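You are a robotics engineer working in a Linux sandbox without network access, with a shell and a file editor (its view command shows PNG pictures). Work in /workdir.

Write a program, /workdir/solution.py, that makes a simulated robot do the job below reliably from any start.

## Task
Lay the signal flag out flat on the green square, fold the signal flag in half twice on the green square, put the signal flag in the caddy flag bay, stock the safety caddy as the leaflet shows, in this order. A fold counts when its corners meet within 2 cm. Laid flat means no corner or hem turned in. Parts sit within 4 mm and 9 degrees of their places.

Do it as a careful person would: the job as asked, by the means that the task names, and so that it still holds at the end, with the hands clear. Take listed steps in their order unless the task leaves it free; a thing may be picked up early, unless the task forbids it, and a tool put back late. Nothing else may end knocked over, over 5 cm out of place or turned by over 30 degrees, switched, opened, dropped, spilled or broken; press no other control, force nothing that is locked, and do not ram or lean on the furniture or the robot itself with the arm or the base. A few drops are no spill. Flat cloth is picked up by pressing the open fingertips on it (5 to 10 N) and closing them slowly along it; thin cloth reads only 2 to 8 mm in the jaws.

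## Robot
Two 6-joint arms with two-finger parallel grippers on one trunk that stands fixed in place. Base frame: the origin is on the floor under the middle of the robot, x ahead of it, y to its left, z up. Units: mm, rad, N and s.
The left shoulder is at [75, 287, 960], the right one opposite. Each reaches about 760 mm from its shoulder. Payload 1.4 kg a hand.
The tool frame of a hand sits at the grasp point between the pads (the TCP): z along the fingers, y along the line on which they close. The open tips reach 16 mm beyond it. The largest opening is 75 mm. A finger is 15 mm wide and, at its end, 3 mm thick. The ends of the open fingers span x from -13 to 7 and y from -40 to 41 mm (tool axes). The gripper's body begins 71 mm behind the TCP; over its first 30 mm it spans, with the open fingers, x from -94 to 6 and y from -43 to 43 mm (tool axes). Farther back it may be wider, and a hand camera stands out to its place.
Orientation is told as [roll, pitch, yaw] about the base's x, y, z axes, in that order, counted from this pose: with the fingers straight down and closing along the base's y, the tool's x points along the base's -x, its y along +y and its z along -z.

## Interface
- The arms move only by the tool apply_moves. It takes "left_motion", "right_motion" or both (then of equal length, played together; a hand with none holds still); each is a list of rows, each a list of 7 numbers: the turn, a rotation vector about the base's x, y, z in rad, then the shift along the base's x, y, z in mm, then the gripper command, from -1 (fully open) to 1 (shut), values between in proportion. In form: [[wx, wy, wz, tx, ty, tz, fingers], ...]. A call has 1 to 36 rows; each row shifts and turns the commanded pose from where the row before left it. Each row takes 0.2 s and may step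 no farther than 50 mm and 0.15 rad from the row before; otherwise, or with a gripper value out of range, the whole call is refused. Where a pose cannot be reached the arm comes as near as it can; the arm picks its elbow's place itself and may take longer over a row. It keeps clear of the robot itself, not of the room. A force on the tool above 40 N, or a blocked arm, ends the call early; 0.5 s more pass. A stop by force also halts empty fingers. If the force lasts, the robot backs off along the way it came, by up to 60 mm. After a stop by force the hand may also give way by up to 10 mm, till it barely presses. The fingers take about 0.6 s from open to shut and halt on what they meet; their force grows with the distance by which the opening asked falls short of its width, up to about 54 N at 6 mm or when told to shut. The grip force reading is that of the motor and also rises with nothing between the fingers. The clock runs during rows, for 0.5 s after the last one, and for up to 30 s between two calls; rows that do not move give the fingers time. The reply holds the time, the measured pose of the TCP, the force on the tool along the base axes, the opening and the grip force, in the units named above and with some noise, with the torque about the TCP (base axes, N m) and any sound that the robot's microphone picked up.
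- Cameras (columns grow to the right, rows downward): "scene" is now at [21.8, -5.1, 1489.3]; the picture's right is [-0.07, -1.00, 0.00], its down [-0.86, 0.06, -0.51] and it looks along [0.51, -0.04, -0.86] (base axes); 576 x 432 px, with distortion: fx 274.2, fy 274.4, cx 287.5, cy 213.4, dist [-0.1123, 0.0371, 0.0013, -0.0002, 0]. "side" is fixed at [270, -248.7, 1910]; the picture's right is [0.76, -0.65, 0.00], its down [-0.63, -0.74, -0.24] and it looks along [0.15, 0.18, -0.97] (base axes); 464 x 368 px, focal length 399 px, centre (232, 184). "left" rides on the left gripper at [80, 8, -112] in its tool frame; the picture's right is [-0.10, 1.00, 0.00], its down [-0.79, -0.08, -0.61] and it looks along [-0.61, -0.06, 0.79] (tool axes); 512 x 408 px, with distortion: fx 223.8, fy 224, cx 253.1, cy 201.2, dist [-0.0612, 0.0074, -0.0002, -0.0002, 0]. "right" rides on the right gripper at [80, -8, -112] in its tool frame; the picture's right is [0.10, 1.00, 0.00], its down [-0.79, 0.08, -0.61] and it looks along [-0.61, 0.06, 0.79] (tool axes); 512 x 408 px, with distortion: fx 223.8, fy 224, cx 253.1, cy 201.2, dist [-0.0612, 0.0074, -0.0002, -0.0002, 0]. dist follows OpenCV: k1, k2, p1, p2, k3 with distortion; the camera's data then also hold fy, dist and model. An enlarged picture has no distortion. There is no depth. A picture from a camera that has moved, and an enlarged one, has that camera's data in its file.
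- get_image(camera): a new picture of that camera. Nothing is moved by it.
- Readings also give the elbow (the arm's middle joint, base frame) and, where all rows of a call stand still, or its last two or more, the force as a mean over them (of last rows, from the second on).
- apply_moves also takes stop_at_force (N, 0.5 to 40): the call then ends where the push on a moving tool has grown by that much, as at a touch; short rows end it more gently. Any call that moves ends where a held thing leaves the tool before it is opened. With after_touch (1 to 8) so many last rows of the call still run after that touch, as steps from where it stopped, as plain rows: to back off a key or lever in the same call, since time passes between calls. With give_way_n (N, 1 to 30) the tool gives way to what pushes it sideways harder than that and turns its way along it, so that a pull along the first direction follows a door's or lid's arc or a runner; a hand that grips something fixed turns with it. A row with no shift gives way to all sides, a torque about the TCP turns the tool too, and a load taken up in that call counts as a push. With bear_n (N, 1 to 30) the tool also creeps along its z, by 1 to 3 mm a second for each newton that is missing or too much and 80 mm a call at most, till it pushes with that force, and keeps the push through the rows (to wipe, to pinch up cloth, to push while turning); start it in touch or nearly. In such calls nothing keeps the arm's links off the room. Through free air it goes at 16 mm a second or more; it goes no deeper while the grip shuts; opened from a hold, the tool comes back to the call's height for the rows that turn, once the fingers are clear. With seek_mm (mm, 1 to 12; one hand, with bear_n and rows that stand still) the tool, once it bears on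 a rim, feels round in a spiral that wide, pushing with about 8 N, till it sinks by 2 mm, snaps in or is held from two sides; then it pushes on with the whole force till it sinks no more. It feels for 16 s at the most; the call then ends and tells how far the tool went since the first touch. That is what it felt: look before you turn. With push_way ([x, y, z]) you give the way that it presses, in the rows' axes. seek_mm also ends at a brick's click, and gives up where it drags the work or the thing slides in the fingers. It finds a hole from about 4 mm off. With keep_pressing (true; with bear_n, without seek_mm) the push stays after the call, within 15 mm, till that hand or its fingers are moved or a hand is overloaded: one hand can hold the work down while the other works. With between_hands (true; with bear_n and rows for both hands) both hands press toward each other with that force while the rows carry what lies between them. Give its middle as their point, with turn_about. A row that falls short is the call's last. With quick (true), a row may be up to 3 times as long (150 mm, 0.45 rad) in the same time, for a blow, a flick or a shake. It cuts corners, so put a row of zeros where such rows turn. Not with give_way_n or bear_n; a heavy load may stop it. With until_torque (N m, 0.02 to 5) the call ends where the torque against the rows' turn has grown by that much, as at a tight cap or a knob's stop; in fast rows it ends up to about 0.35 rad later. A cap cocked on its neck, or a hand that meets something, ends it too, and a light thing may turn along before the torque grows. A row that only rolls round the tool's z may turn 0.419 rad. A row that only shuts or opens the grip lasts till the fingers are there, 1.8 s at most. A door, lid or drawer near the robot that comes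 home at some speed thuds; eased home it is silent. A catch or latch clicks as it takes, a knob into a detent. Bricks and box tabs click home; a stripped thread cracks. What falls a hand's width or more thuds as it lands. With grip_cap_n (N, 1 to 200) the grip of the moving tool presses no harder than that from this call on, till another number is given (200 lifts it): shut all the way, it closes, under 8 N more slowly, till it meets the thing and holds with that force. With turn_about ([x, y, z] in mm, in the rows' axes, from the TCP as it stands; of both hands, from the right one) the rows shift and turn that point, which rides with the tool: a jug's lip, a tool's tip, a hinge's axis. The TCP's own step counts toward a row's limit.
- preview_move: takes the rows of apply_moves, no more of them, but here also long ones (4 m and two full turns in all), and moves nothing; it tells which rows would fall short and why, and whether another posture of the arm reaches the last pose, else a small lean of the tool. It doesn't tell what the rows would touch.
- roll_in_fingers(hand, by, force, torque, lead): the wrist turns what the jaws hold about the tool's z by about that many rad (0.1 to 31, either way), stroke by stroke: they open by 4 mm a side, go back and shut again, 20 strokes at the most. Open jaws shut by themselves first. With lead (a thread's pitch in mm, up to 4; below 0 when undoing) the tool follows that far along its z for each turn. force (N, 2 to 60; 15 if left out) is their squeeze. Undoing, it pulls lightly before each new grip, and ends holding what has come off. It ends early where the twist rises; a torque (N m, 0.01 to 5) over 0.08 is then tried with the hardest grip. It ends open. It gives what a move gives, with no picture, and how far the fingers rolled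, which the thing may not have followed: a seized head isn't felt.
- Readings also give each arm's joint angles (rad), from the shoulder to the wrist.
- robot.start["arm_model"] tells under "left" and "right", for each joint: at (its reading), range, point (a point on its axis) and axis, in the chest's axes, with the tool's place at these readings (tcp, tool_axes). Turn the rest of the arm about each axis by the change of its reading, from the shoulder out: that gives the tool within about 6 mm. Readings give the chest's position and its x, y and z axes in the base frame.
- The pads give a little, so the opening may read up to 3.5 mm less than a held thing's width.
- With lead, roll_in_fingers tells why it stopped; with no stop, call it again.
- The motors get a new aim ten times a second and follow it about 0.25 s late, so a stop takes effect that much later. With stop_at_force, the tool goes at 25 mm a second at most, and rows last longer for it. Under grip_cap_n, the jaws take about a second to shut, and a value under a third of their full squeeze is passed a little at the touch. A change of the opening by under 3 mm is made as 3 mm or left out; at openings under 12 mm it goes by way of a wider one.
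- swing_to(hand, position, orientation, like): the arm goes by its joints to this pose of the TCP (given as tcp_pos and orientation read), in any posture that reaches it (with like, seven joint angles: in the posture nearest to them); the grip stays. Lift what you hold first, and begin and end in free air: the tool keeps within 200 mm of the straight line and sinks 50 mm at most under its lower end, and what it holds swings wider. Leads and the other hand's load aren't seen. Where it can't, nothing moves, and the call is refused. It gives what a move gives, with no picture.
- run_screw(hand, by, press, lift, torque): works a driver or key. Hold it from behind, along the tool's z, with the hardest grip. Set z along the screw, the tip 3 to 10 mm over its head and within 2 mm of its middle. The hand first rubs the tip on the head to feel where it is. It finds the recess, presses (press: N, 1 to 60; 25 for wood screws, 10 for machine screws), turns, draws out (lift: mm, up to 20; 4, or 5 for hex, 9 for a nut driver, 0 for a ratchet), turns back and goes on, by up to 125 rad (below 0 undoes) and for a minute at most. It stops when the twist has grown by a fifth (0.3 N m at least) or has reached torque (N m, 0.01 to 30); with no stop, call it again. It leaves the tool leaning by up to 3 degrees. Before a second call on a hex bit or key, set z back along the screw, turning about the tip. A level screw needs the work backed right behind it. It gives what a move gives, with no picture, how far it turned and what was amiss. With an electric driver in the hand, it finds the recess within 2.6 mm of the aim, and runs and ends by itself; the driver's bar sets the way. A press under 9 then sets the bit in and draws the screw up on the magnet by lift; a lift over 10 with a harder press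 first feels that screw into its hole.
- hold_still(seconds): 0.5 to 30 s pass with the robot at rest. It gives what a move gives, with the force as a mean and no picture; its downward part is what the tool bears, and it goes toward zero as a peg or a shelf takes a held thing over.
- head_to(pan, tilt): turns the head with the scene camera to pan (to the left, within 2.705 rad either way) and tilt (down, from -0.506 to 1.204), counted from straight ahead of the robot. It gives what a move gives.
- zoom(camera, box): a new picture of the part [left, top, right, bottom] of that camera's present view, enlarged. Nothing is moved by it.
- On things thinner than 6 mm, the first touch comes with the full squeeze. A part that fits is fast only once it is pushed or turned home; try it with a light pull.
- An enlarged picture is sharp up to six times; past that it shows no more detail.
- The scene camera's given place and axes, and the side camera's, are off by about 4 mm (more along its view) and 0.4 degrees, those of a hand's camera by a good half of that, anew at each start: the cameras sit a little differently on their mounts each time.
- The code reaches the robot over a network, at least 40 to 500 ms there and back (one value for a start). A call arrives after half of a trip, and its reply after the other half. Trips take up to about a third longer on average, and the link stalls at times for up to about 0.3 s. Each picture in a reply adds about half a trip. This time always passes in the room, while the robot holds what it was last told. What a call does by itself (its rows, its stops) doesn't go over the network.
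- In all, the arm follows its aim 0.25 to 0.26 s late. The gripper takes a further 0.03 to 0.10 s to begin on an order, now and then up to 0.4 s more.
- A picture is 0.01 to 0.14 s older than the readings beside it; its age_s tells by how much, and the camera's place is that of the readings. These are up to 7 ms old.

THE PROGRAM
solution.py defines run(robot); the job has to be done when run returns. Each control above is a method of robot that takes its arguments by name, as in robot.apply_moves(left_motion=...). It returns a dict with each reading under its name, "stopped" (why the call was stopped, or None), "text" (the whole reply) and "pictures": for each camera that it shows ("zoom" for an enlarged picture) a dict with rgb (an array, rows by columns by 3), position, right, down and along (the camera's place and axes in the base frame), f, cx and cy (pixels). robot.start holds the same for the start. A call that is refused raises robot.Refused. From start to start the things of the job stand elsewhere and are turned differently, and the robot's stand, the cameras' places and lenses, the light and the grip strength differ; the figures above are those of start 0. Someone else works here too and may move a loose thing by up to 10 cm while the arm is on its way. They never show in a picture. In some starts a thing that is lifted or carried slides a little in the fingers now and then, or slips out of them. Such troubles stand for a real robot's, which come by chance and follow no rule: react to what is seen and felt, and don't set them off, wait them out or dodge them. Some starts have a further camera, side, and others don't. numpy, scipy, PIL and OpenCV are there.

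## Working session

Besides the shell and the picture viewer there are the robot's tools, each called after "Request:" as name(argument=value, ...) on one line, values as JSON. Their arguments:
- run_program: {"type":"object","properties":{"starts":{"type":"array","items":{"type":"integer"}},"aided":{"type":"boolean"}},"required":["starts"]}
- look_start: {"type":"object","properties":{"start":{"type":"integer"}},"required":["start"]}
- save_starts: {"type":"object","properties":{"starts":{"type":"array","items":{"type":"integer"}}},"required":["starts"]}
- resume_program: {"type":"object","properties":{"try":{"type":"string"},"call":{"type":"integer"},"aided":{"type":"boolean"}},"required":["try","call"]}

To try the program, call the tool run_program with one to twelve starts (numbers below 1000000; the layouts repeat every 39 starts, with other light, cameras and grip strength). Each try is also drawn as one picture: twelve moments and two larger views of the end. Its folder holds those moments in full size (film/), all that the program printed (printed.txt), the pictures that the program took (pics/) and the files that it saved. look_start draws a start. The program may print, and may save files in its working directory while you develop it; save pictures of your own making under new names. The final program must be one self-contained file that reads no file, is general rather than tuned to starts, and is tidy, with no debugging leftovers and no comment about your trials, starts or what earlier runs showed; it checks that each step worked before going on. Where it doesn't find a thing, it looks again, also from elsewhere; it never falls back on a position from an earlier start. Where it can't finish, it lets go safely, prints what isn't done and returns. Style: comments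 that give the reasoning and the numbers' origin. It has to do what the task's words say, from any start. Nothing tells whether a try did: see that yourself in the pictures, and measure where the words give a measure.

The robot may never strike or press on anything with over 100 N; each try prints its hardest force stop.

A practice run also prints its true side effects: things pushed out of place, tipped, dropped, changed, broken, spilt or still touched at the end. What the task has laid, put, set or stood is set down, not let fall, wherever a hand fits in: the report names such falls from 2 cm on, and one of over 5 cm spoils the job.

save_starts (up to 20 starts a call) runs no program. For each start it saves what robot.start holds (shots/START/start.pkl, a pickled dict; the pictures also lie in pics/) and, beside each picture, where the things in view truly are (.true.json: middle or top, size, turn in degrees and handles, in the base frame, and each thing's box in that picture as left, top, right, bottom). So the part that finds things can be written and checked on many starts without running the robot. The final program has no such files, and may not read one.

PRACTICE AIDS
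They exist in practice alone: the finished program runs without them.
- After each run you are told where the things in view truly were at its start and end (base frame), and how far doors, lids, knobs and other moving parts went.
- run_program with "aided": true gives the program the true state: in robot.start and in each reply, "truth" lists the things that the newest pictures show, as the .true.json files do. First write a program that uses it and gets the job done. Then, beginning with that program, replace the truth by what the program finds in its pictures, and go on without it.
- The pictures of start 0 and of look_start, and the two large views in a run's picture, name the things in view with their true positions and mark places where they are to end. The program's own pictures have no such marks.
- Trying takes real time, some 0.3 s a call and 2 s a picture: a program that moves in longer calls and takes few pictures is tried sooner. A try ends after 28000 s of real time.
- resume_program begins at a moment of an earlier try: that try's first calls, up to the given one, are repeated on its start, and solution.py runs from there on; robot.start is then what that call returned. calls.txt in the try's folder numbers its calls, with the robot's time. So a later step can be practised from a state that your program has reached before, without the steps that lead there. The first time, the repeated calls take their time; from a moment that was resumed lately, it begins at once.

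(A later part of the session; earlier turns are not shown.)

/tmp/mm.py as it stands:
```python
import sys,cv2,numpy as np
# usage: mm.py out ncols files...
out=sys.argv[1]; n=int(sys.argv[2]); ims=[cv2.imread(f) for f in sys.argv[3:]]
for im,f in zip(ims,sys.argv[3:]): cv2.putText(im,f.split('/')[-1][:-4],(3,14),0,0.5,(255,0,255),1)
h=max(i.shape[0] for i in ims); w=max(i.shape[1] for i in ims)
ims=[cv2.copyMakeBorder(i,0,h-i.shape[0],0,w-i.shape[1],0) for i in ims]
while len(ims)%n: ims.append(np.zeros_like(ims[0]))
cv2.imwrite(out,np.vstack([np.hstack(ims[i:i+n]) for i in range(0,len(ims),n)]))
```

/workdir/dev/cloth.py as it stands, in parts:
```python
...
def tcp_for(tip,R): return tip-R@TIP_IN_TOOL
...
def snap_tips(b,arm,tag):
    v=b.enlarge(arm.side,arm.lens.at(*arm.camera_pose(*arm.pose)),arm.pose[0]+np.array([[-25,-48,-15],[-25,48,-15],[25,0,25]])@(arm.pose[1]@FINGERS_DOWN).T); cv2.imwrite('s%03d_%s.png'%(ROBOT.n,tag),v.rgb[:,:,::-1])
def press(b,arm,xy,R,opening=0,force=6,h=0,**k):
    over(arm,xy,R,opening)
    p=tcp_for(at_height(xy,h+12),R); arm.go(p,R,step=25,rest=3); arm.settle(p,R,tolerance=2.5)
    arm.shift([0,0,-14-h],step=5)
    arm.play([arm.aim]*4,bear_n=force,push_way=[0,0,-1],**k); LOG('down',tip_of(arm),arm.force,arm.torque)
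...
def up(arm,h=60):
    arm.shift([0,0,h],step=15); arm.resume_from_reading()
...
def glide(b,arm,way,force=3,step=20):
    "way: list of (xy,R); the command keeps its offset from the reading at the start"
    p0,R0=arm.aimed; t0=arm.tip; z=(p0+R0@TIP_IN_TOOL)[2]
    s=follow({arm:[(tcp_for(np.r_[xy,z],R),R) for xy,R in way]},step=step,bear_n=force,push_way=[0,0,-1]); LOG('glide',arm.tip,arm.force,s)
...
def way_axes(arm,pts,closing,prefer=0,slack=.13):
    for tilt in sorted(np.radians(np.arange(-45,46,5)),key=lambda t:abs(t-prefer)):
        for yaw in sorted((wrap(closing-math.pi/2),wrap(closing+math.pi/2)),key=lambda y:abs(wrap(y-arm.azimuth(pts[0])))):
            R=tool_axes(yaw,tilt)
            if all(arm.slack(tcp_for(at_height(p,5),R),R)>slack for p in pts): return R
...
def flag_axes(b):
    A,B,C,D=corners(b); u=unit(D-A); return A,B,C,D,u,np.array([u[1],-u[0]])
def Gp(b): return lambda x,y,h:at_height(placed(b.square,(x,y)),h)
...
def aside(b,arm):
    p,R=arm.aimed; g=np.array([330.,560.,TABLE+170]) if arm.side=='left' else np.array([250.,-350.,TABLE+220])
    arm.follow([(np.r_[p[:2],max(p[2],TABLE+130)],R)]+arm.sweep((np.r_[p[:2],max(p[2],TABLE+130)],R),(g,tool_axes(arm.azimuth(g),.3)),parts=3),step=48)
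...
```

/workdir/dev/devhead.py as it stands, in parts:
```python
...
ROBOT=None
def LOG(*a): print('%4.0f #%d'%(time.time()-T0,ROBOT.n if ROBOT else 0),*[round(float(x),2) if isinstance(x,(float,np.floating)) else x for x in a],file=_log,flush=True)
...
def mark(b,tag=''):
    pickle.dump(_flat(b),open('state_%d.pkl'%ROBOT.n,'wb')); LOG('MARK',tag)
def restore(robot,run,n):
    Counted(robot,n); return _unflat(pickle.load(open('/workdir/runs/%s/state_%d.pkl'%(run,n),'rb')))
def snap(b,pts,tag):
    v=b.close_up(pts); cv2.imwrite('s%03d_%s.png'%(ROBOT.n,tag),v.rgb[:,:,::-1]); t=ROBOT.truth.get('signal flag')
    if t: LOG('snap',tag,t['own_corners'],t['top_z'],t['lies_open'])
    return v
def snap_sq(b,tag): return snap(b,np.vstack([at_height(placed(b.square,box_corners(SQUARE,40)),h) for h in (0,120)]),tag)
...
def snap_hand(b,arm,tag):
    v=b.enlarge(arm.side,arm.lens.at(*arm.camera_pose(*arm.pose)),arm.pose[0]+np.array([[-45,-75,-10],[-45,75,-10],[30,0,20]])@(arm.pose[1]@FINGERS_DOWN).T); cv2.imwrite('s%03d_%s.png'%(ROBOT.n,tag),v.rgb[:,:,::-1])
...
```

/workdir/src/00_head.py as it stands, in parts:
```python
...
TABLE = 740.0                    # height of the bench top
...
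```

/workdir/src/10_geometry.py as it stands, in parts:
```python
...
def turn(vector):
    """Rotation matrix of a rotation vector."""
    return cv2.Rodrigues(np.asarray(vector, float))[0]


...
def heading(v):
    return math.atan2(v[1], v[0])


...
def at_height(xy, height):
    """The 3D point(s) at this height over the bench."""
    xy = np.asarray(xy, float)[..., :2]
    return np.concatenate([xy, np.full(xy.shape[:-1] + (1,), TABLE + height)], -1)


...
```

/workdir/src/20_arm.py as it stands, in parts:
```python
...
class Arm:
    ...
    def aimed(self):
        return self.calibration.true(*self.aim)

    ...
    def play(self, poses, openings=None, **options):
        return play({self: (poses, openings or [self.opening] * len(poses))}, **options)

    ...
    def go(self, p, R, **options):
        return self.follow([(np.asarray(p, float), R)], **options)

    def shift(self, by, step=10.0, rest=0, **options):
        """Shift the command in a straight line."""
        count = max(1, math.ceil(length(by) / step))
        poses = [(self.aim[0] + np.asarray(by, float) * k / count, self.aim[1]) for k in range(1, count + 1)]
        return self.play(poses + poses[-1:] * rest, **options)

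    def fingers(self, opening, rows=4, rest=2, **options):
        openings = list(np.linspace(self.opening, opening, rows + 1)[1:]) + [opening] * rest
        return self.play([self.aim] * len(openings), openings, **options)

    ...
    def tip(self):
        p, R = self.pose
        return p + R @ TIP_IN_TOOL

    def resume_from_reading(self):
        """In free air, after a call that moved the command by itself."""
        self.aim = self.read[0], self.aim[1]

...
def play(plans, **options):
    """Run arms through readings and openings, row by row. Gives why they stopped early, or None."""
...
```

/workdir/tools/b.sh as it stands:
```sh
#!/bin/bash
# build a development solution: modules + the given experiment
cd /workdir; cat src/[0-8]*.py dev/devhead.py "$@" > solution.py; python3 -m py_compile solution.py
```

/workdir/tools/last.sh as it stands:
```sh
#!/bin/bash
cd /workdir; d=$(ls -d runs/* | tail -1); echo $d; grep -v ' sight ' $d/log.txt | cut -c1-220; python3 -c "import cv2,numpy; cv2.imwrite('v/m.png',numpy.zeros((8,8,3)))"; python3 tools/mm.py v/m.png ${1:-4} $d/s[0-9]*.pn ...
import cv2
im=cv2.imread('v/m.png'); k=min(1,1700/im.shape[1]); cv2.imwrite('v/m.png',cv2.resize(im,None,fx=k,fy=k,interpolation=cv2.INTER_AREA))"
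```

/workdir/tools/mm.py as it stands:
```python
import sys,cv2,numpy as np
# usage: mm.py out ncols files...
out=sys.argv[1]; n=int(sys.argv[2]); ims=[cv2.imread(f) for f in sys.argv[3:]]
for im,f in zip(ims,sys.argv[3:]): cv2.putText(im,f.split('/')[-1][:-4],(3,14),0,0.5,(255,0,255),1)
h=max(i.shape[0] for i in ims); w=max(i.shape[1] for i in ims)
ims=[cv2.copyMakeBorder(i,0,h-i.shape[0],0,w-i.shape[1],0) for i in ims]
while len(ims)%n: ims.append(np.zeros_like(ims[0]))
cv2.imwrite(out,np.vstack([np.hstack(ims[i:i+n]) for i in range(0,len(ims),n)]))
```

View /workdir/v/m.png

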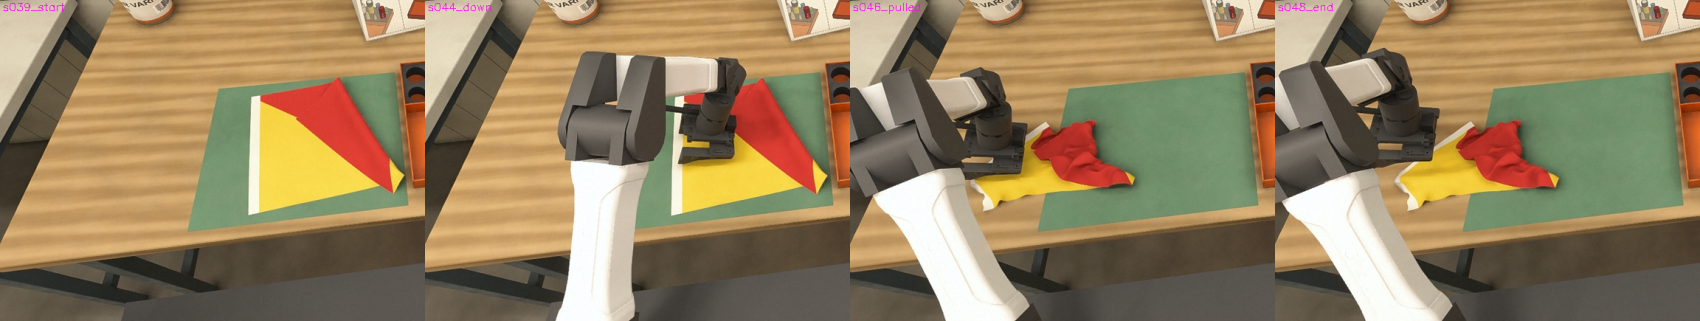

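```bash
cd /workdir; sed -i 's/numpy.zeros((8,8,3))/numpy.zeros((8,8,3),numpy.uint8)/' tools/last.sh; cat > dev/e38.py <<'E'
def run(robot):
    b=restore(robot,'009_start0',38); L,R=b.left,b.right; snap_sq(b,'start'); G=Gp(b)
    A,B,C,D,u,v=flag_axes(b); a=C+20*v
    R0=way_axes(L,[a],heading(v),slack=.15); press(b,L,a,R0,75,5); snap_tips(b,L,'down'); mark(b)
    for o0,o1 in ((75,55),(55,38)):
        os_=list(np.linspace(o0,o1,6)[1:])+[o1]
        L.play([L.aim]*6,os_,bear_n=5,push_way=[0,0,-1]); LOG('gap',L.gap,L.tip); snap_tips(b,L,'g%d'%o1); LOG(ROBOT.truth['signal flag']['own_corners'])
    mark(b)
    L.shift([0,0,14],step=4,rest=2); L.resume_from_reading(); LOG(L.tip); snap_tips(b,L,'up1'); LOG(ROBOT.truth['signal flag']['own_corners'])
    L.shift([0,0,12],step=4,rest=2); LOG(L.tip); snap_tips(b,L,'up2'); LOG(ROBOT.truth['signal flag']['own_corners']); mark(b)
    up(L); aside(b,L); snap_sq(b,'end')
E
tools/b.sh dev/cloth.py dev/e38.py
```

```text
(no output)
```

Request:
resume_program(try="009_start0", call=38, aided=true)

```text
start 0: the program ran to its end; ended at 96 s after 17 calls; force stops 0; side effects: none; picture: runs/045_start0/film.png
truly, at the start (base frame, mm): signal flag middle [485.0, 176.0, 743.0], its own corners [[326.0, 320.0, 740.0], [334.0, 25.0, 740.0], [550.0, 239.0, 741.0], [629.0, 351.0, 740.0]], 74% lying open; green square top [485.0, 215.0, 740.0], turned -90.0 degrees; caddy flag bay top [437.0, -135.0, 744.0], turned -90.0 degrees; signal horn middle [485.0, -342.0, 804.0], turned 43.0 degrees; flashlight middle [572.0, -547.0, 797.0], turned 57.0 degrees; spare plug tube middle [487.0, -420.0, 790.0], turned -137.0 degrees; shear pin tube middle [365.0, -455.0, 775.0], turned -53.0 degrees; large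 bung middle [425.0, -474.0, 782.0], turned 18.0 degrees; medium bung middle [553.0, -440.0, 776.0], turned -125.0 degrees; small bung middle [420.0, -359.0, 770.0], turned -109.0 degrees; patch tub middle [360.0, -324.0, 778.0], turned -177.0 degrees; safety caddy middle [500.0, -135.0, 760.0], turned -90.0 degrees
truly, at the end (base frame, mm): signal flag middle [491.0, 184.0, 745.0], its own corners [[336.0, 325.0, 740.0], [348.0, 30.0, 740.0], [552.0, 246.0, 741.0], [634.0, 340.0, 740.0]], 67% lying open; green square top [485.0, 215.0, 740.0], turned -90.0 degrees; caddy flag bay top [437.0, -135.0, 744.0], turned -90.0 degrees; signal horn middle [485.0, -342.0, 804.0], turned 43.0 degrees; flashlight middle [572.0, -547.0, 797.0], turned 57.0 degrees; spare plug tube middle [487.0, -420.0, 790.0], turned -137.0 degrees; shear pin tube middle [365.0, -455.0, 775.0], turned -53.0 degrees; large bung middle [425.0, -474.0, 782.0], turned 18.0 degrees; medium bung middle [553.0, -440.0, 776.0], turned -125.0 degrees; small bung middle [420.0, -359.0, 770.0], turned -109.0 degrees; patch tub middle [360.0, -324.0, 778.0], turned -177.0 degrees
```

```bash
cd /workdir; tools/last.sh 4
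```

```text
runs/045_start0
   2 #39 snap start [[326.0, 320.0, 740.0], [334.0, 25.0, 740.0], [550.0, 239.0, 741.0], [629.0, 351.0, 740.0]] 769.0 0.74
  18 #43 down [543.86 220.38 737.95] [-2.43  0.2   4.89] [0.13 0.01 0.01]
  21 #44 MARK 
  36 #45 gap 54.1 [546.45 221.53 738.3 ]
  38 #46 [[336.0, 323.0, 740.0], [343.0, 28.0, 740.0], [551.0, 243.0, 741.0], [629.0, 344.0, 740.0]]
  50 #47 gap 36.8 [547.34 221.23 738.51]
  53 #48 [[342.0, 324.0, 740.0], [348.0, 30.0, 740.0], [554.0, 232.0, 741.0], [633.0, 333.0, 740.0]]
  53 #48 MARK 
  62 #49 [544.91 221.2  743.53]
  64 #50 [[339.0, 324.0, 740.0], [348.0, 30.0, 740.0], [550.0, 232.0, 744.0], [637.0, 332.0, 740.0]]
  71 #51 [545.37 221.64 755.48]
  73 #52 [[336.0, 325.0, 740.0], [348.0, 30.0, 740.0], [550.0, 233.0, 755.0], [634.0, 340.0, 740.0]]
  73 #52 MARK 
  85 #55 snap end [[336.0, 325.0, 740.0], [348.0, 30.0, 740.0], [552.0, 246.0, 741.0], [634.0, 340.0, 740.0]] 766.0 0.67
```

View /workdir/v/m.png

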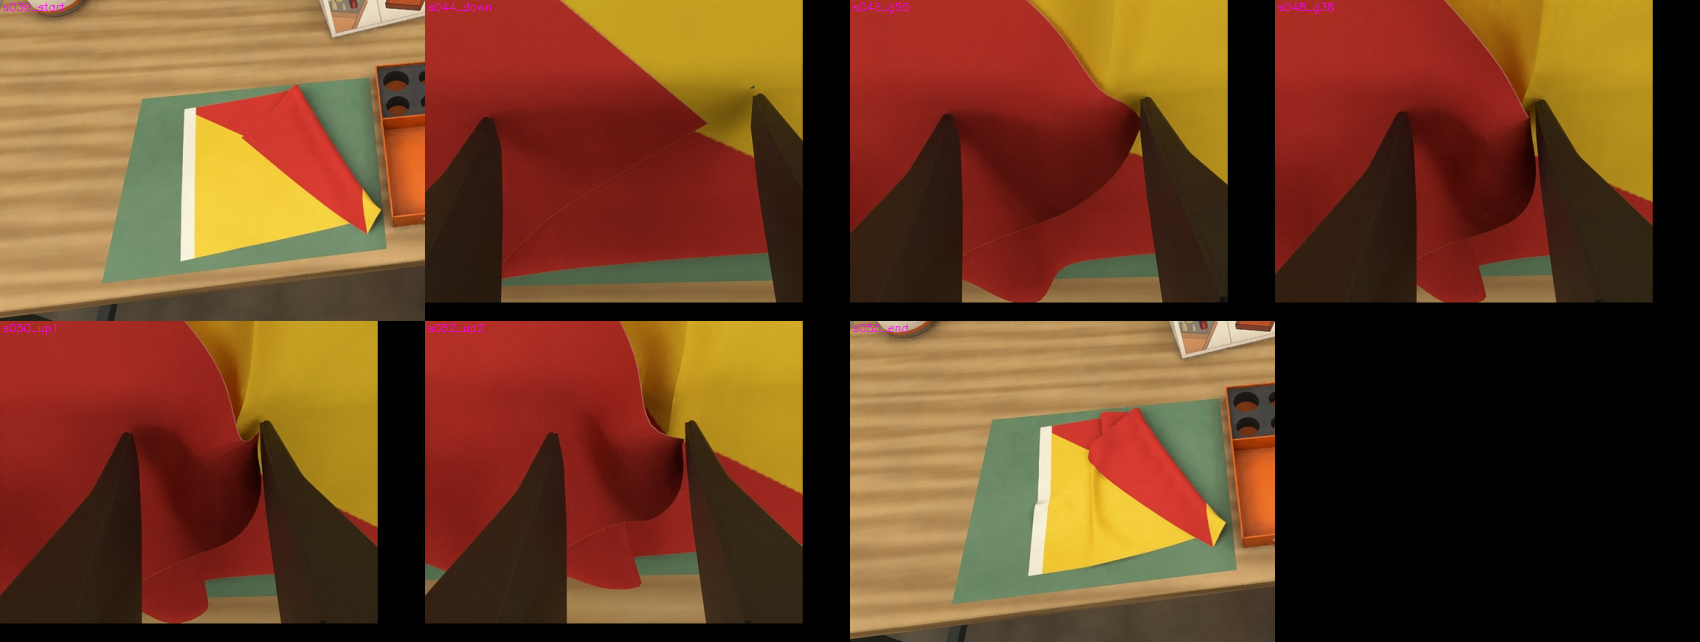

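```bash
cd /workdir; cat > dev/e39.py <<'E'
def run(robot):
    b=restore(robot,'045_start0',52); L,R=b.left,b.right; G=Gp(b)
    T=lambda: LOG(L.tip,L.gap,ROBOT.truth['signal flag']['own_corners'],ROBOT.truth['signal flag']['top_z'])
    p0,R0=L.aim
    L.play([(p0+[0,0,z],R0) for z in (2,4,6,8,8)],[34,30,26,22,22]); snap_tips(b,L,'a'); T()
    p0,R0=L.aim
    L.play([(p0+[0,0,z],R0) for z in (4,8,12,16,16)],[22,20,18,16,16]); snap_tips(b,L,'b'); T()
    L.fingers(0,rows=4,rest=2); snap_tips(b,L,'c'); T(); mark(b)
    R0=L.aimed[1]
    for k,(xy,h) in enumerate((((560,190),90),((590,110),120),((610,50),80),((620,10),30))):
        L.go(tcp_for(at_height(xy,h),R0),R0,step=10); snap_sq(b,'k%d'%k); LOG(L.tip,L.gap)
    mark(b)
E
tools/b.sh dev/cloth.py dev/e39.py
```

```text
(no output)
```

Request:
resume_program(try="045_start0", call=52, aided=true)

```text
start 0: the program ran to its end; ended at 111 s after 14 calls; force stops 0; side effects: none; picture: runs/046_start0/film.png
truly, at the start (base frame, mm): signal flag middle [485.0, 176.0, 743.0], its own corners [[326.0, 320.0, 740.0], [334.0, 25.0, 740.0], [550.0, 239.0, 741.0], [629.0, 351.0, 740.0]], 74% lying open; green square top [485.0, 215.0, 740.0], turned -90.0 degrees; caddy flag bay top [437.0, -135.0, 744.0], turned -90.0 degrees; signal horn middle [485.0, -342.0, 804.0], turned 43.0 degrees; flashlight middle [572.0, -547.0, 797.0], turned 57.0 degrees; spare plug tube middle [487.0, -420.0, 790.0], turned -137.0 degrees; shear pin tube middle [365.0, -455.0, 775.0], turned -53.0 degrees; large bung middle [425.0, -474.0, 782.0], turned 18.0 degrees; medium bung middle [553.0, -440.0, 776.0], turned -125.0 degrees; small bung middle [420.0, -359.0, 770.0], turned -109.0 degrees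; patch tub middle [360.0, -324.0, 778.0], turned -177.0 degrees; safety caddy middle [500.0, -135.0, 760.0], turned -90.0 degrees
truly, at the end (base frame, mm): signal flag middle [490.0, 185.0, 745.0], its own corners [[336.0, 325.0, 740.0], [350.0, 32.0, 740.0], [553.0, 231.0, 747.0], [634.0, 341.0, 740.0]], 67% lying open; green square top [485.0, 215.0, 740.0], turned -90.0 degrees; caddy flag bay top [437.0, -135.0, 744.0], turned -90.0 degrees; signal horn middle [485.0, -342.0, 804.0], turned 43.0 degrees; flashlight middle [572.0, -547.0, 797.0], turned 57.0 degrees; spare plug tube middle [487.0, -420.0, 790.0], turned -137.0 degrees; shear pin tube middle [365.0, -455.0, 775.0], turned -53.0 degrees; large bung middle [425.0, -474.0, 782.0], turned 18.0 degrees; medium bung middle [553.0, -440.0, 776.0], turned -125.0 degrees; small bung middle [420.0, -359.0, 770.0], turned -109.0 degrees; patch tub middle [360.0, -324.0, 778.0], turned -177.0 degrees; safety caddy middle [500.0, -135.0, 760.0], turned -90.0 degrees; caddy leaflet middle [916.0, -123.0, 873.0], turned -78.0 degrees
```

```bash
cd /workdir; tools/last.sh 4
```

```text
runs/046_start0
  87 #54 [544.99 221.65 762.78] 22.1 [[336.0, 325.0, 740.0], [348.0, 30.0, 740.0], [550.0, 225.0, 762.0], [634.0, 340.0, 740.0]] 780.0
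  96 #56 [545.49 221.36 780.18] 15.0 [[336.0, 325.0, 740.0], [349.0, 30.0, 740.0], [550.0, 222.0, 779.0], [634.0, 340.0, 740.0]] 795.0
 106 #58 [545.68 221.58 780.68] 0.0 [[336.0, 325.0, 740.0], [350.0, 32.0, 740.0], [553.0, 231.0, 747.0], [634.0, 341.0, 740.0]] 767.0
 106 #58 MARK 
 110 #60 snap k0 [[336.0, 325.0, 740.0], [350.0, 32.0, 740.0], [553.0, 231.0, 747.0], [634.0, 341.0, 740.0]] 767.0 0.67
 110 #60 [558.07 190.7  832.6 ] 0.0
 114 #62 snap k1 [[336.0, 325.0, 740.0], [350.0, 32.0, 740.0], [553.0, 231.0, 747.0], [634.0, 341.0, 740.0]] 767.0 0.67
 114 #62 [587.48 111.01 862.5 ] 0.0
 117 #64 snap k2 [[336.0, 325.0, 740.0], [350.0, 32.0, 740.0], [553.0, 231.0, 747.0], [634.0, 341.0, 740.0]] 767.0 0.67
 117 #64 [604.37  52.95 821.51] 0.0
 119 #66 snap k3 [[336.0, 325.0, 740.0], [350.0, 32.0, 740.0], [553.0, 231.0, 747.0], [634.0, 341.0, 740.0]] 767.0 0.67
 119 #66 [615.07  11.36 774.21] 0.0
 119 #66 MARK 
```

View /workdir/v/m.png

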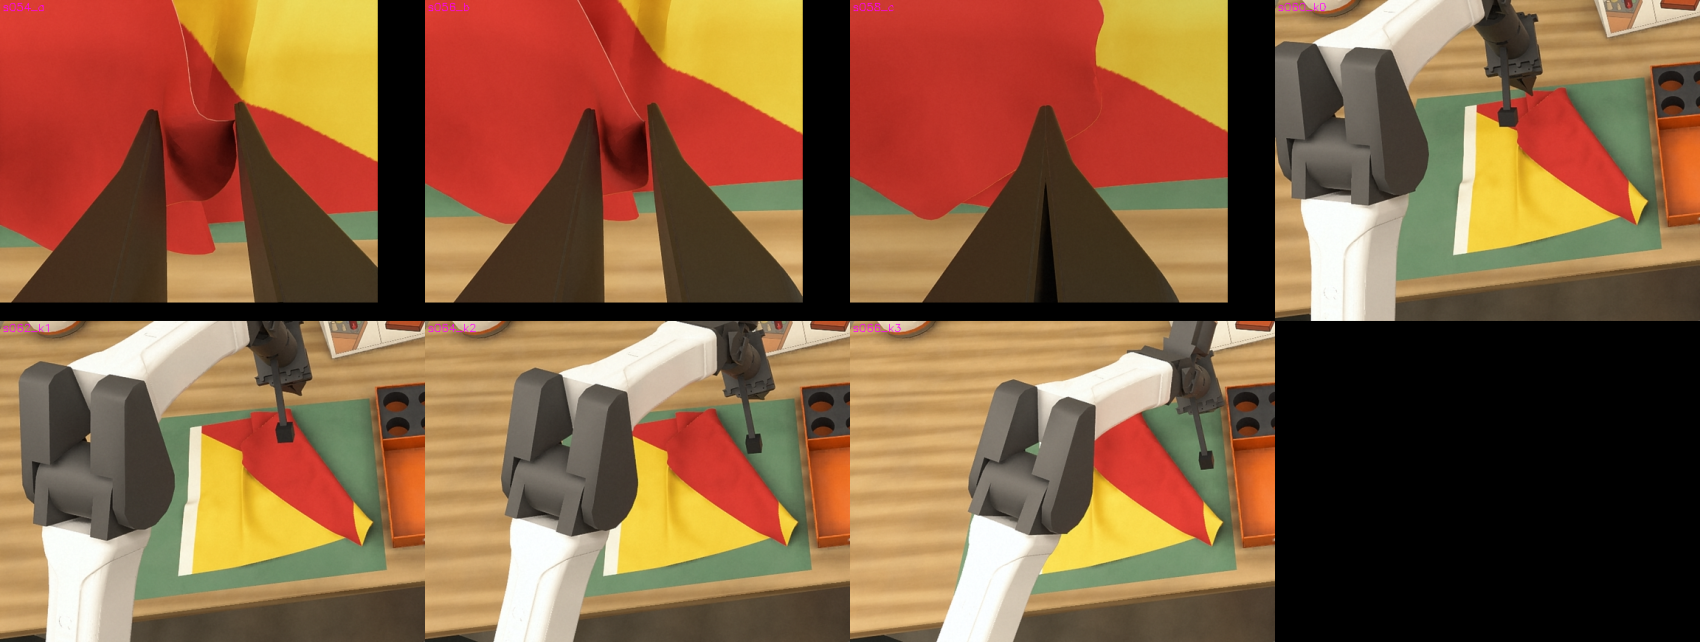

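```bash
cd /workdir; grep -n "^57\|^55" runs/046_start0/trace.txt | cut -c1-330; cat > dev/e39.py <<'E'
def run(robot):
    b=restore(robot,'045_start0',52); L,R=b.left,b.right; G=Gp(b)
    T=lambda: LOG(L.tip,L.gap,ROBOT.truth['signal flag']['own_corners'],ROBOT.truth['signal flag']['top_z'])
    p0,R0=L.aim
    L.play([(p0+[0,0,z],R0) for z in (2,4,6,8,10,12,12)],[34,30,26,22,18,18,18]); snap_tips(b,L,'a'); T(); mark(b)
    L.play([L.aim],[0]); snap_tips(b,L,'c'); T(); mark(b)
    if L.gap<.3: return
    R0=L.aimed[1]
    for k,(xy,h) in enumerate((((560,190),90),((590,110),120),((610,50),80),((620,10),30))):
        L.go(tcp_for(at_height(xy,h),R0),R0,step=10); snap_sq(b,'k%d'%k); LOG(L.tip,L.gap)
    mark(b)
E
tools/b.sh dev/cloth.py dev/e39.py
```

```text
2:55 95.3 left 5 {} [546.7, 217.1, 795.3] [0.047, -0.18, 0.093] [2.4, -0.7, -1.6] [-0.01, 0.01, 0.01] 15.0 0.0 None []
3:57 98.6 left 6 {} [546.9, 217.3, 795.8] [0.047, -0.18, 0.093] [0.2, -0.7, -0.7] [0.0, -0.04, 0.01] 0.0 41.6 None []
```

Request:
resume_program(try="045_start0", call=52, aided=true)

```text
start 0: the program ran to its end; ended at 108 s after 12 calls; force stops 0; side effects: signal flag is still touched; picture: runs/047_start0/film.png
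truly, at the start (base frame, mm): signal flag middle [485.0, 176.0, 743.0], its own corners [[326.0, 320.0, 740.0], [334.0, 25.0, 740.0], [550.0, 239.0, 741.0], [629.0, 351.0, 740.0]], 74% lying open; green square top [485.0, 215.0, 740.0], turned -90.0 degrees; caddy flag bay top [437.0, -135.0, 744.0], turned -90.0 degrees; signal horn middle [485.0, -342.0, 804.0], turned 43.0 degrees; flashlight middle [572.0, -547.0, 797.0], turned 57.0 degrees; spare plug tube middle [487.0, -420.0, 790.0], turned -137.0 degrees; shear pin tube middle [365.0, -455.0, 775.0], turned -53.0 degrees; large bung middle [425.0, -474.0, 782.0], turned 18.0 degrees; medium bung middle [553.0, -440.0, 776.0], turned -125.0 degrees; small bung middle [420.0, -359.0, 770.0], turned -109.0 degrees; patch tub middle [360.0, -324.0, 778.0], turned -177.0 degrees; safety caddy middle [500.0, -135.0, 760.0], turned -90.0 degrees
truly, at the end (base frame, mm): signal flag middle [510.0, 156.0, 746.0], its own corners [[347.0, 315.0, 740.0], [389.0, 117.0, 766.0], [620.0, 11.0, 771.0], [642.0, 336.0, 740.0]], 75% lying open; green square top [485.0, 215.0, 740.0], turned -90.0 degrees; caddy flag bay top [437.0, -135.0, 744.0], turned -90.0 degrees; signal horn middle [485.0, -342.0, 804.0], turned 43.0 degrees; flashlight middle [572.0, -547.0, 797.0], turned 57.0 degrees; spare plug tube middle [487.0, -420.0, 790.0], turned -137.0 degrees; shear pin tube middle [365.0, -455.0, 775.0], turned -53.0 degrees; large bung middle [425.0, -474.0, 782.0], turned 18.0 degrees; medium bung middle [553.0, -440.0, 776.0], turned -125.0 degrees; small bung middle [420.0, -359.0, 770.0], turned -109.0 degrees; patch tub middle [360.0, -324.0, 778.0], turned -177.0 degrees; safety caddy middle [500.0,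 -135.0, 760.0], turned -90.0 degrees; caddy leaflet middle [916.0, -123.0, 873.0], turned -78.0 degrees
```

```bash
cd /workdir; tools/last.sh 3
```

```text
runs/047_start0
  18 #54 [545.76 221.69 768.29] 19.0 [[336.0, 325.0, 740.0], [347.0, 32.0, 740.0], [550.0, 226.0, 767.0], [634.0, 341.0, 740.0]] 779.0
  18 #54 MARK 
  27 #56 [545.66 221.69 768.7 ] 1.8 [[336.0, 325.0, 740.0], [345.0, 37.0, 740.0], [551.0, 215.0, 764.0], [634.0, 341.0, 740.0]] 778.0
  27 #56 MARK 
  43 #58 snap k0 [[336.0, 324.0, 740.0], [338.0, 114.0, 740.0], [575.0, 185.0, 843.0], [633.0, 343.0, 740.0]] 858.0 0.65
  43 #58 [558.18 191.83 830.42] 1.8
  61 #60 snap k1 [[336.0, 321.0, 740.0], [356.0, 126.0, 741.0], [584.0, 110.0, 855.0], [633.0, 348.0, 740.0]] 870.0 0.68
  61 #60 [591.05 110.09 866.95] 1.8
  75 #62 snap k2 [[337.0, 321.0, 740.0], [370.0, 131.0, 747.0], [609.0, 51.0, 819.0], [633.0, 348.0, 740.0]] 834.0 0.72
  75 #62 [606.1   54.11 822.39] 1.8
  90 #64 snap k3 [[347.0, 315.0, 740.0], [389.0, 118.0, 765.0], [620.0, 11.0, 771.0], [642.0, 336.0, 740.0]] 787.0 0.75
  90 #64 [618.04  13.01 775.2 ] 1.8
  90 #64 MARK 
```

View /workdir/v/m.png

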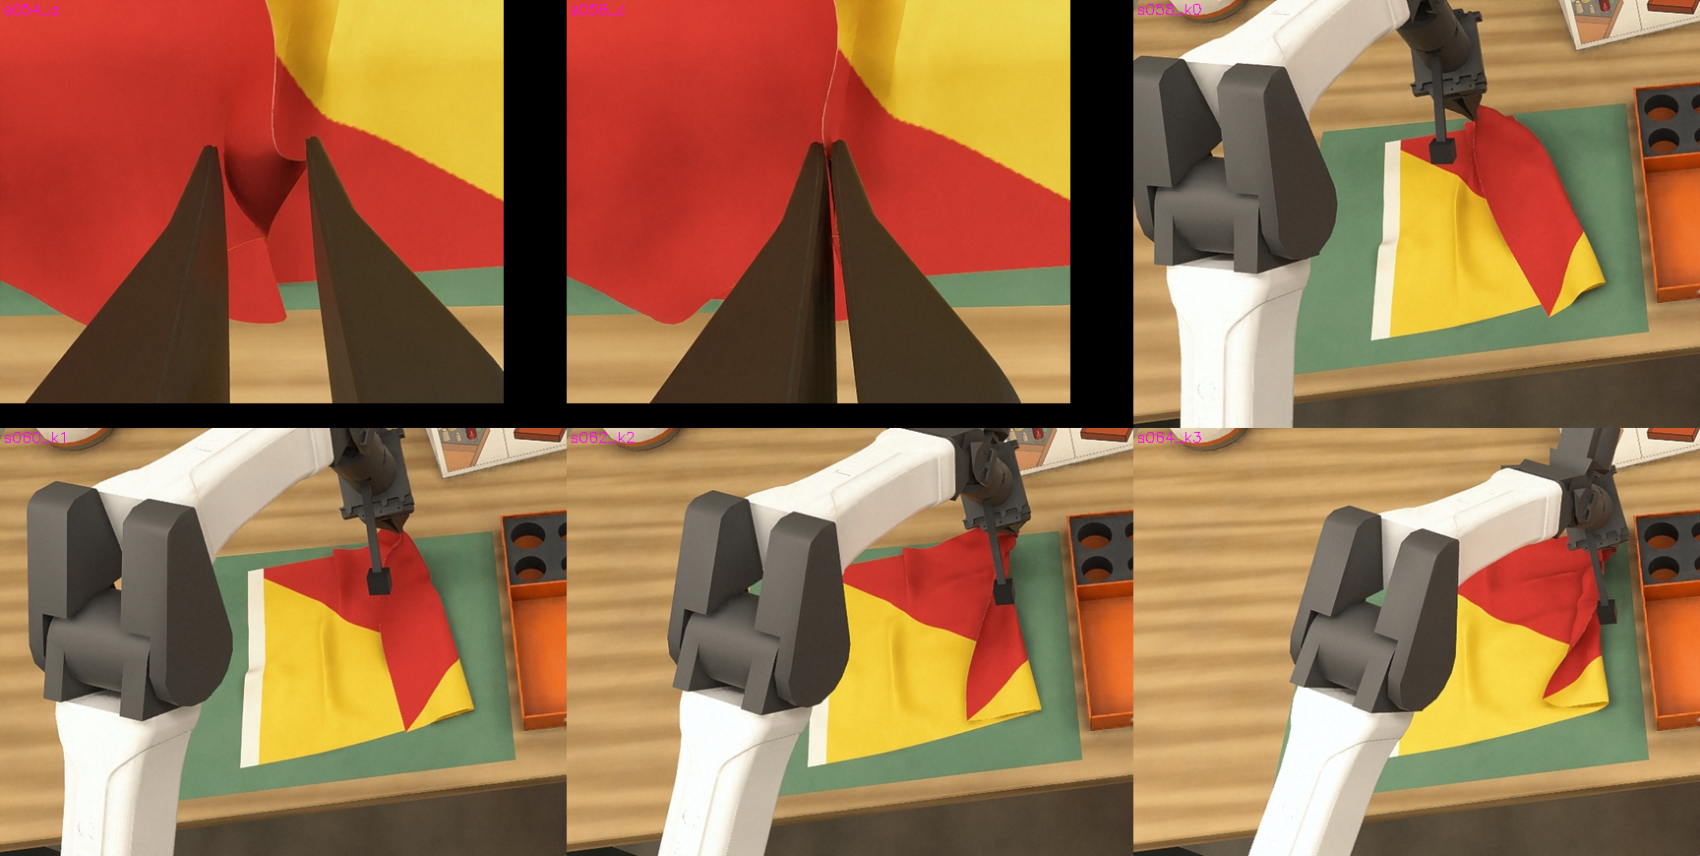

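```bash
cd /workdir; cat >> dev/cloth.py <<'E'
def TT(arm):
    t=ROBOT.truth['signal flag']; LOG(arm.tip,arm.gap,str(t['own_corners']).replace('.0',''),t['top_z'],t['lies_open'])
def tiplift(b,arm,o0=75,o1=38,force=5,pics=True):
    n=math.ceil((o0-o1)/4); os_=list(np.linspace(o0,o1,n+1)[1:])+[o1]
    arm.play([arm.aim]*len(os_),os_,bear_n=force,push_way=[0,0,-1])
    if pics: snap_tips(b,arm,'arch'); TT(arm)
    z0=arm.read[0][2]
    arm.shift([0,0,14],step=4,rest=1); arm.resume_from_reading()
    p0,R0=arm.aim; rise=z0+31-p0[2]+3
    ks=np.arange(1,9)/8
    arm.play([(p0+[0,0,rise*k],R0) for k in [*ks,1]],[*np.interp(ks,[0,.3,1],[o1,o1,19]),19])
    if pics: snap_tips(b,arm,'wedged'); TT(arm)
    arm.play([arm.aim],[0]); LOG('shut',arm.gap)
    return arm.gap>.3
E
cat > dev/e40.py <<'E'
def run(robot):
    b=restore(robot,'009_start0',38); L,R=b.left,b.right; snap_sq(b,'start'); G=Gp(b)
    A,B,C,D,u,v=flag_axes(b); a=C+24*v; by=np.array([-22,85]); rot=-heading(u)
    R0=way_axes(L,[a,a+by],heading(v),slack=.15); press(b,L,a,R0,75,5)
    R1=turn([0,0,rot])@R0; glide(b,L,[(a+by,R1)],force=5,step=3); snap_sq(b,'moved'); snap_tips(b,L,'down'); mark(b)
    A,B,C,D,u,v=flag_axes(b); goal=D+381*v
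    if not tiplift(b,L): return
    mark(b); t0=L.tip[:2]; LOG('goal',goal)
    R2=turn([0,0,math.radians(20)])@L.aimed[1]
    for k,(s,h) in enumerate(((.25,55),(.5,75),(.75,60),(1,20))):
        L.go(tcp_for(at_height(t0+s*(goal-t0),h),R2),R2,step=8); snap_sq(b,'k%d'%k); LOG(L.tip,L.gap)
    mark(b)
    L.fingers(50,rows=4); snap_hand(b,L,'open'); up(L); aside(b,L); snap_sq(b,'end'); mark(b)
E
tools/b.sh dev/cloth.py dev/e40.py
```

```text
(no output)
```

Request:
resume_program(try="009_start0", call=38, aided=true)

```text
start 0: the program ran to its end; ended at 99 s after 15 calls; force stops 0; side effects: none; picture: runs/048_start0/film.png
truly, at the start (base frame, mm): signal flag middle [485.0, 176.0, 743.0], its own corners [[326.0, 320.0, 740.0], [334.0, 25.0, 740.0], [550.0, 239.0, 741.0], [629.0, 351.0, 740.0]], 74% lying open; green square top [485.0, 215.0, 740.0], turned -90.0 degrees; caddy flag bay top [437.0, -135.0, 744.0], turned -90.0 degrees; signal horn middle [485.0, -342.0, 804.0], turned 43.0 degrees; flashlight middle [572.0, -547.0, 797.0], turned 57.0 degrees; spare plug tube middle [487.0, -420.0, 790.0], turned -137.0 degrees; shear pin tube middle [365.0, -455.0, 775.0], turned -53.0 degrees; large bung middle [425.0, -474.0, 782.0], turned 18.0 degrees; medium bung middle [553.0, -440.0, 776.0], turned -125.0 degrees; small bung middle [420.0, -359.0, 770.0], turned -109.0 degrees; patch tub middle [360.0, -324.0, 778.0], turned -177.0 degrees; safety caddy middle [500.0, -135.0, 760.0], turned -90.0 degrees
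truly, at the end (base frame, mm): signal flag middle [472.0, 268.0, 744.0], its own corners [[330.0, 418.0, 740.0], [321.0, 124.0, 740.0], [537.0, 329.0, 744.0], [617.0, 422.0, 740.0]], 65% lying open; green square top [485.0, 215.0, 740.0], turned -90.0 degrees; caddy flag bay top [437.0, -135.0, 744.0], turned -90.0 degrees; signal horn middle [485.0, -342.0, 804.0], turned 43.0 degrees; flashlight middle [572.0, -547.0, 797.0], turned 57.0 degrees; spare plug tube middle [487.0, -420.0, 790.0], turned -137.0 degrees; shear pin tube middle [365.0, -455.0, 775.0], turned -53.0 degrees; large bung middle [425.0, -474.0, 782.0], turned 18.0 degrees; medium bung middle [553.0, -440.0, 776.0], turned -125.0 degrees; small bung middle [420.0, -359.0, 770.0], turned -109.0 degrees; patch tub middle [360.0, -324.0, 778.0], turned -177.0 degrees; safety caddy middle [500.0, -135.0, 760.0], turned -90.0 degrees
```

```bash
cd /workdir; tools/last.sh 4
```

```text
runs/048_start0
   1 #39 snap start [[326.0, 320.0, 740.0], [334.0, 25.0, 740.0], [550.0, 239.0, 741.0], [629.0, 351.0, 740.0]] 769.0 0.74
  19 #44 down [547.31 216.72 738.16] [-1.55  0.15  4.66] [0.14 0.03 0.02]
  49 #45 glide [531.56 299.13 738.6 ] [ 2.6 -2.4  6.4] None
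  52 #46 snap moved [[324.0, 415.0, 740.0], [310.0, 122.0, 740.0], [543.0, 319.0, 741.0], [629.0, 424.0, 740.0]] 765.0 0.74
  55 #47 MARK 
  79 #49 [531.24 301.6  738.18] 37.1 [[336, 418, 740], [323, 125, 740], [541, 316, 741], [618, 419, 740]] 778.0 0.64
  97 #52 [524.48 300.65 772.17] 19.0 [[330, 418, 740], [321, 124, 740], [537, 329, 744], [617, 422, 740]] 776.0 0.65
  97 #53 shut 0.0
```

View /workdir/v/m.png

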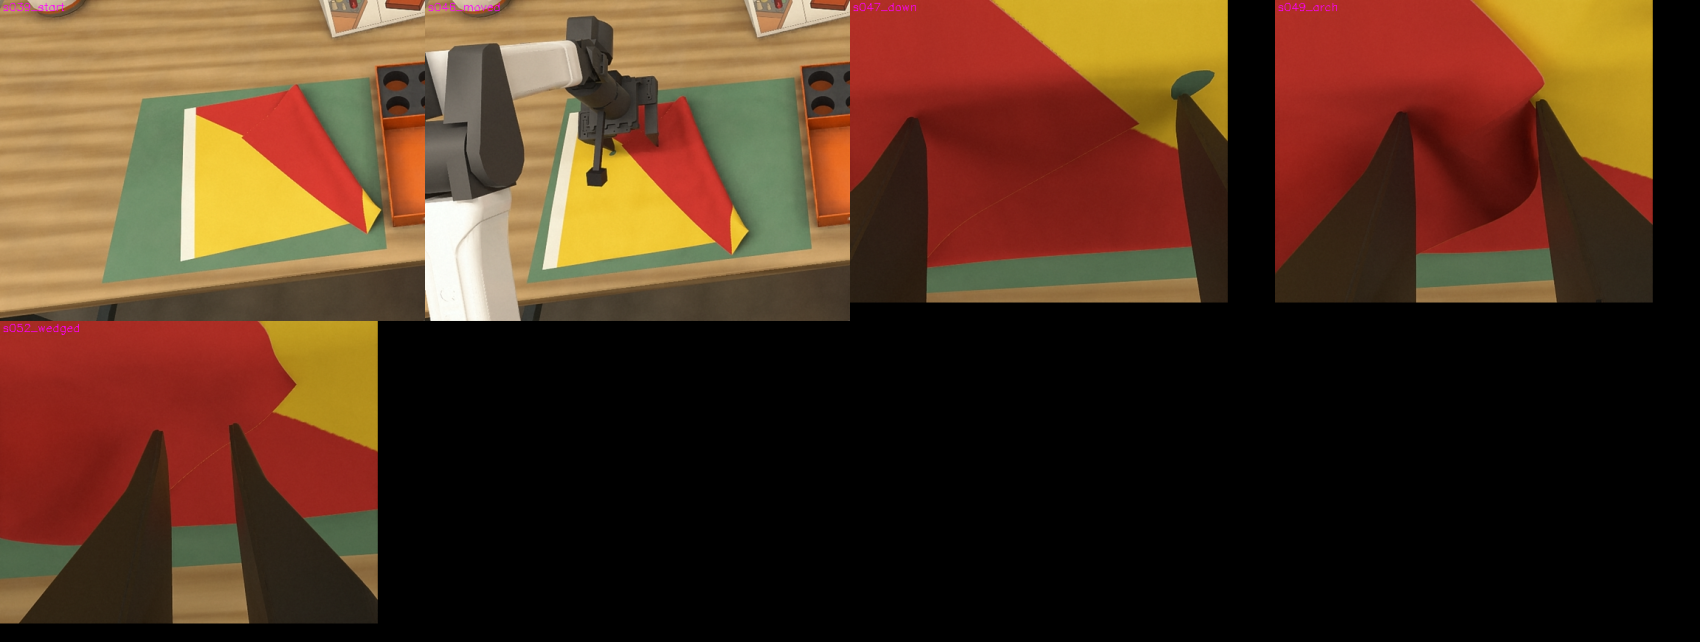

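```bash
cd /workdir; cat >> dev/cloth.py <<'E'
def press_exact(b,arm,xy,R,opening,force=5):
    "from low over the cloth; steers the sideways error out on the way down"
    p=tcp_for(at_height(xy,22),R); arm.go(p,R,step=20,opening=opening,rest=2)
    for h in (14,8):
        off=np.r_[xy,TABLE+h]-arm.tip; arm.shift(off,step=5,rest=2)
    off=np.r_[xy,TABLE-2]-arm.tip; arm.shift(off,step=5)
    arm.play([arm.aim]*4,bear_n=force,push_way=[0,0,-1]); LOG('down',xy,arm.tip,arm.force)
E
cat > dev/e40.py <<'E'
def run(robot):
    b=restore(robot,'048_start0',47); L,R=b.left,b.right; G=Gp(b)
    L.shift([0,0,25],step=8,rest=1); L.resume_from_reading(); snap_sq(b,'start'); mark(b)
    A,B,C,D,u,v=flag_axes(b); a=C+24*v; goal=D+381*v
    R0=way_axes(L,[a],heading(v),slack=.15); press_exact(b,L,a,R0,75); snap_tips(b,L,'down'); TT(L)
    if not tiplift(b,L): return
    mark(b); t0=L.tip[:2]; LOG('goal',goal)
    R2=turn([0,0,math.radians(20)])@L.aimed[1]
    for k,(s,h) in enumerate(((.25,55),(.5,75),(.75,60),(1,20))):
        L.go(tcp_for(at_height(t0+s*(goal-t0),h),R2),R2,step=8); snap_sq(b,'k%d'%k); LOG(L.tip,L.gap)
    mark(b)
    L.fingers(50,rows=4); snap_hand(b,L,'open'); up(L); aside(b,L); snap_sq(b,'end'); mark(b)
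E
tools/b.sh dev/cloth.py dev/e40.py
```

```text
(no output)
```

Request:
resume_program(try="048_start0", call=47, aided=true)

```text
start 0: the program ran to its end; ended at 109 s after 14 calls; force stops 0; side effects: none; picture: runs/049_start0/film.png
truly, at the start (base frame, mm): signal flag middle [485.0, 176.0, 743.0], its own corners [[326.0, 320.0, 740.0], [334.0, 25.0, 740.0], [550.0, 239.0, 741.0], [629.0, 351.0, 740.0]], 74% lying open; green square top [485.0, 215.0, 740.0], turned -90.0 degrees; caddy flag bay top [437.0, -135.0, 744.0], turned -90.0 degrees; signal horn middle [485.0, -342.0, 804.0], turned 43.0 degrees; flashlight middle [572.0, -547.0, 797.0], turned 57.0 degrees; spare plug tube middle [487.0, -420.0, 790.0], turned -137.0 degrees; shear pin tube middle [365.0, -455.0, 775.0], turned -53.0 degrees; large bung middle [425.0, -474.0, 782.0], turned 18.0 degrees; medium bung middle [553.0, -440.0, 776.0], turned -125.0 degrees; small bung middle [420.0, -359.0, 770.0], turned -109.0 degrees; patch tub middle [360.0, -324.0, 778.0], turned -177.0 degrees; safety caddy middle [500.0, -135.0, 760.0], turned -90.0 degrees
truly, at the end (base frame, mm): signal flag middle [474.0, 269.0, 744.0], its own corners [[336.0, 421.0, 740.0], [319.0, 131.0, 740.0], [542.0, 324.0, 741.0], [615.0, 424.0, 740.0]], 66% lying open; green square top [485.0, 215.0, 740.0], turned -90.0 degrees; caddy flag bay top [437.0, -135.0, 744.0], turned -90.0 degrees; signal horn middle [485.0, -342.0, 804.0], turned 43.0 degrees; flashlight middle [572.0, -547.0, 797.0], turned 57.0 degrees; spare plug tube middle [487.0, -420.0, 790.0], turned -137.0 degrees; shear pin tube middle [365.0, -455.0, 775.0], turned -53.0 degrees; large bung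 middle [425.0, -474.0, 782.0], turned 18.0 degrees; medium bung middle [553.0, -440.0, 776.0], turned -125.0 degrees; small bung middle [420.0, -359.0, 770.0], turned -109.0 degrees; patch tub middle [360.0, -324.0, 778.0], turned -177.0 degrees; safety caddy middle [500.0, -135.0, 760.0], turned -90.0 degrees
```

```bash
cd /workdir; tools/last.sh 4
```

```text
runs/049_start0
  57 #49 snap start [[323.0, 418.0, 740.0], [309.0, 125.0, 740.0], [542.0, 321.0, 741.0], [628.0, 427.0, 740.0]] 765.0 0.74
  57 #49 MARK 
  70 #54 down [535.43 299.7 ] [533.68 300.24 736.78] [-2.02 -0.02  5.32]
  72 #55 [533.68 300.24 736.78] 75.0 [[323, 418, 740], [309, 126, 740], [542, 321, 741], [628, 427, 740]] 765.0 0.74
  94 #57 [535.22 299.89 737.09] 36.5 [[339, 421, 740], [320, 131, 740], [542, 316, 741], [612, 421, 740]] 777.0 0.65
 111 #60 [535.03 300.38 771.54] 19.4 [[336, 421, 740], [319, 131, 740], [542, 324, 741], [615, 424, 740]] 775.0 0.66
 113 #61 shut 0.0
```

View /workdir/v/m.png

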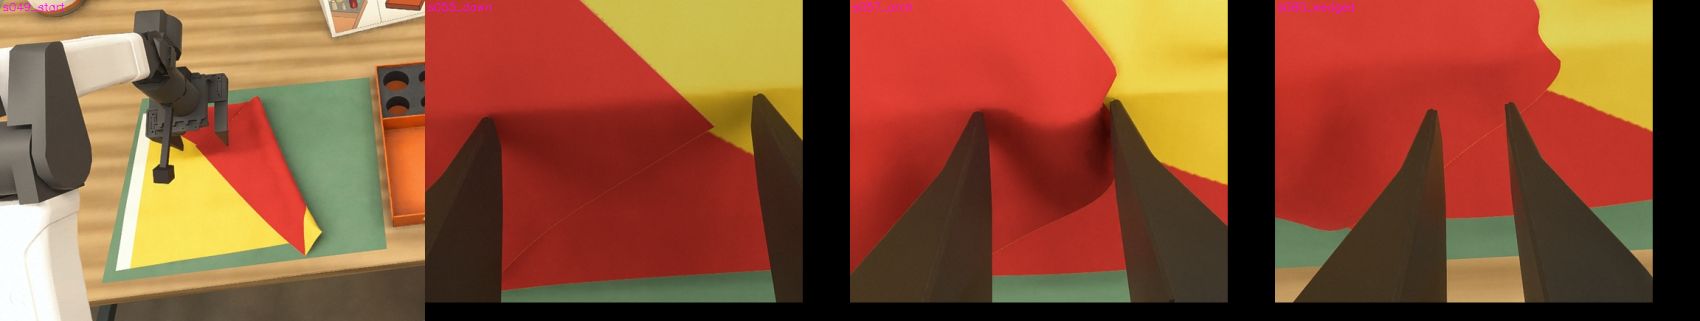

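```bash
cd /workdir; cat > dev/e41.py <<'E'
def run(robot):
    b=restore(robot,'049_start0',49); L,R=b.left,b.right; G=Gp(b); snap_sq(b,'start')
    for k,(o0,clear,o1) in enumerate(((50,5,20),(62,5,20),(62,14,18),(75,8,20),(44,4,14))):
        A,B,C,D,u,v=flag_axes(b); a=C+(o0/2-clear)*v-2*u; LOG('---',o0,clear,o1)
        R0=way_axes(L,[a],heading(v),slack=.15); press_exact(b,L,a,R0,o0,4)
        n=math.ceil((o0-o1)/4); os_=list(np.linspace(o0,o1,n+1)[1:])+[o1]
        L.play([L.aim]*len(os_),os_,bear_n=4,push_way=[0,0,-1]); snap_tips(b,L,'arch%d'%k); TT(L)
        L.shift([0,0,44],step=5,rest=1); L.resume_from_reading(); snap_tips(b,L,'up%d'%k); TT(L); mark(b)
        L.shift(np.r_[a,TABLE-2]-L.tip,step=6); L.play([L.aim]*4,bear_n=4,push_way=[0,0,-1])
        os_=list(np.linspace(o1,min(75,o0+8),n+1)[1:])+[min(75,o0+8)]
        L.play([L.aim]*len(os_),os_,bear_n=4,push_way=[0,0,-1]); L.shift([0,0,30],step=8,rest=1); L.resume_from_reading(); snap_tips(b,L,'undone%d'%k); TT(L)
E
tools/b.sh dev/cloth.py dev/e41.py
```

```text
(no output)
```

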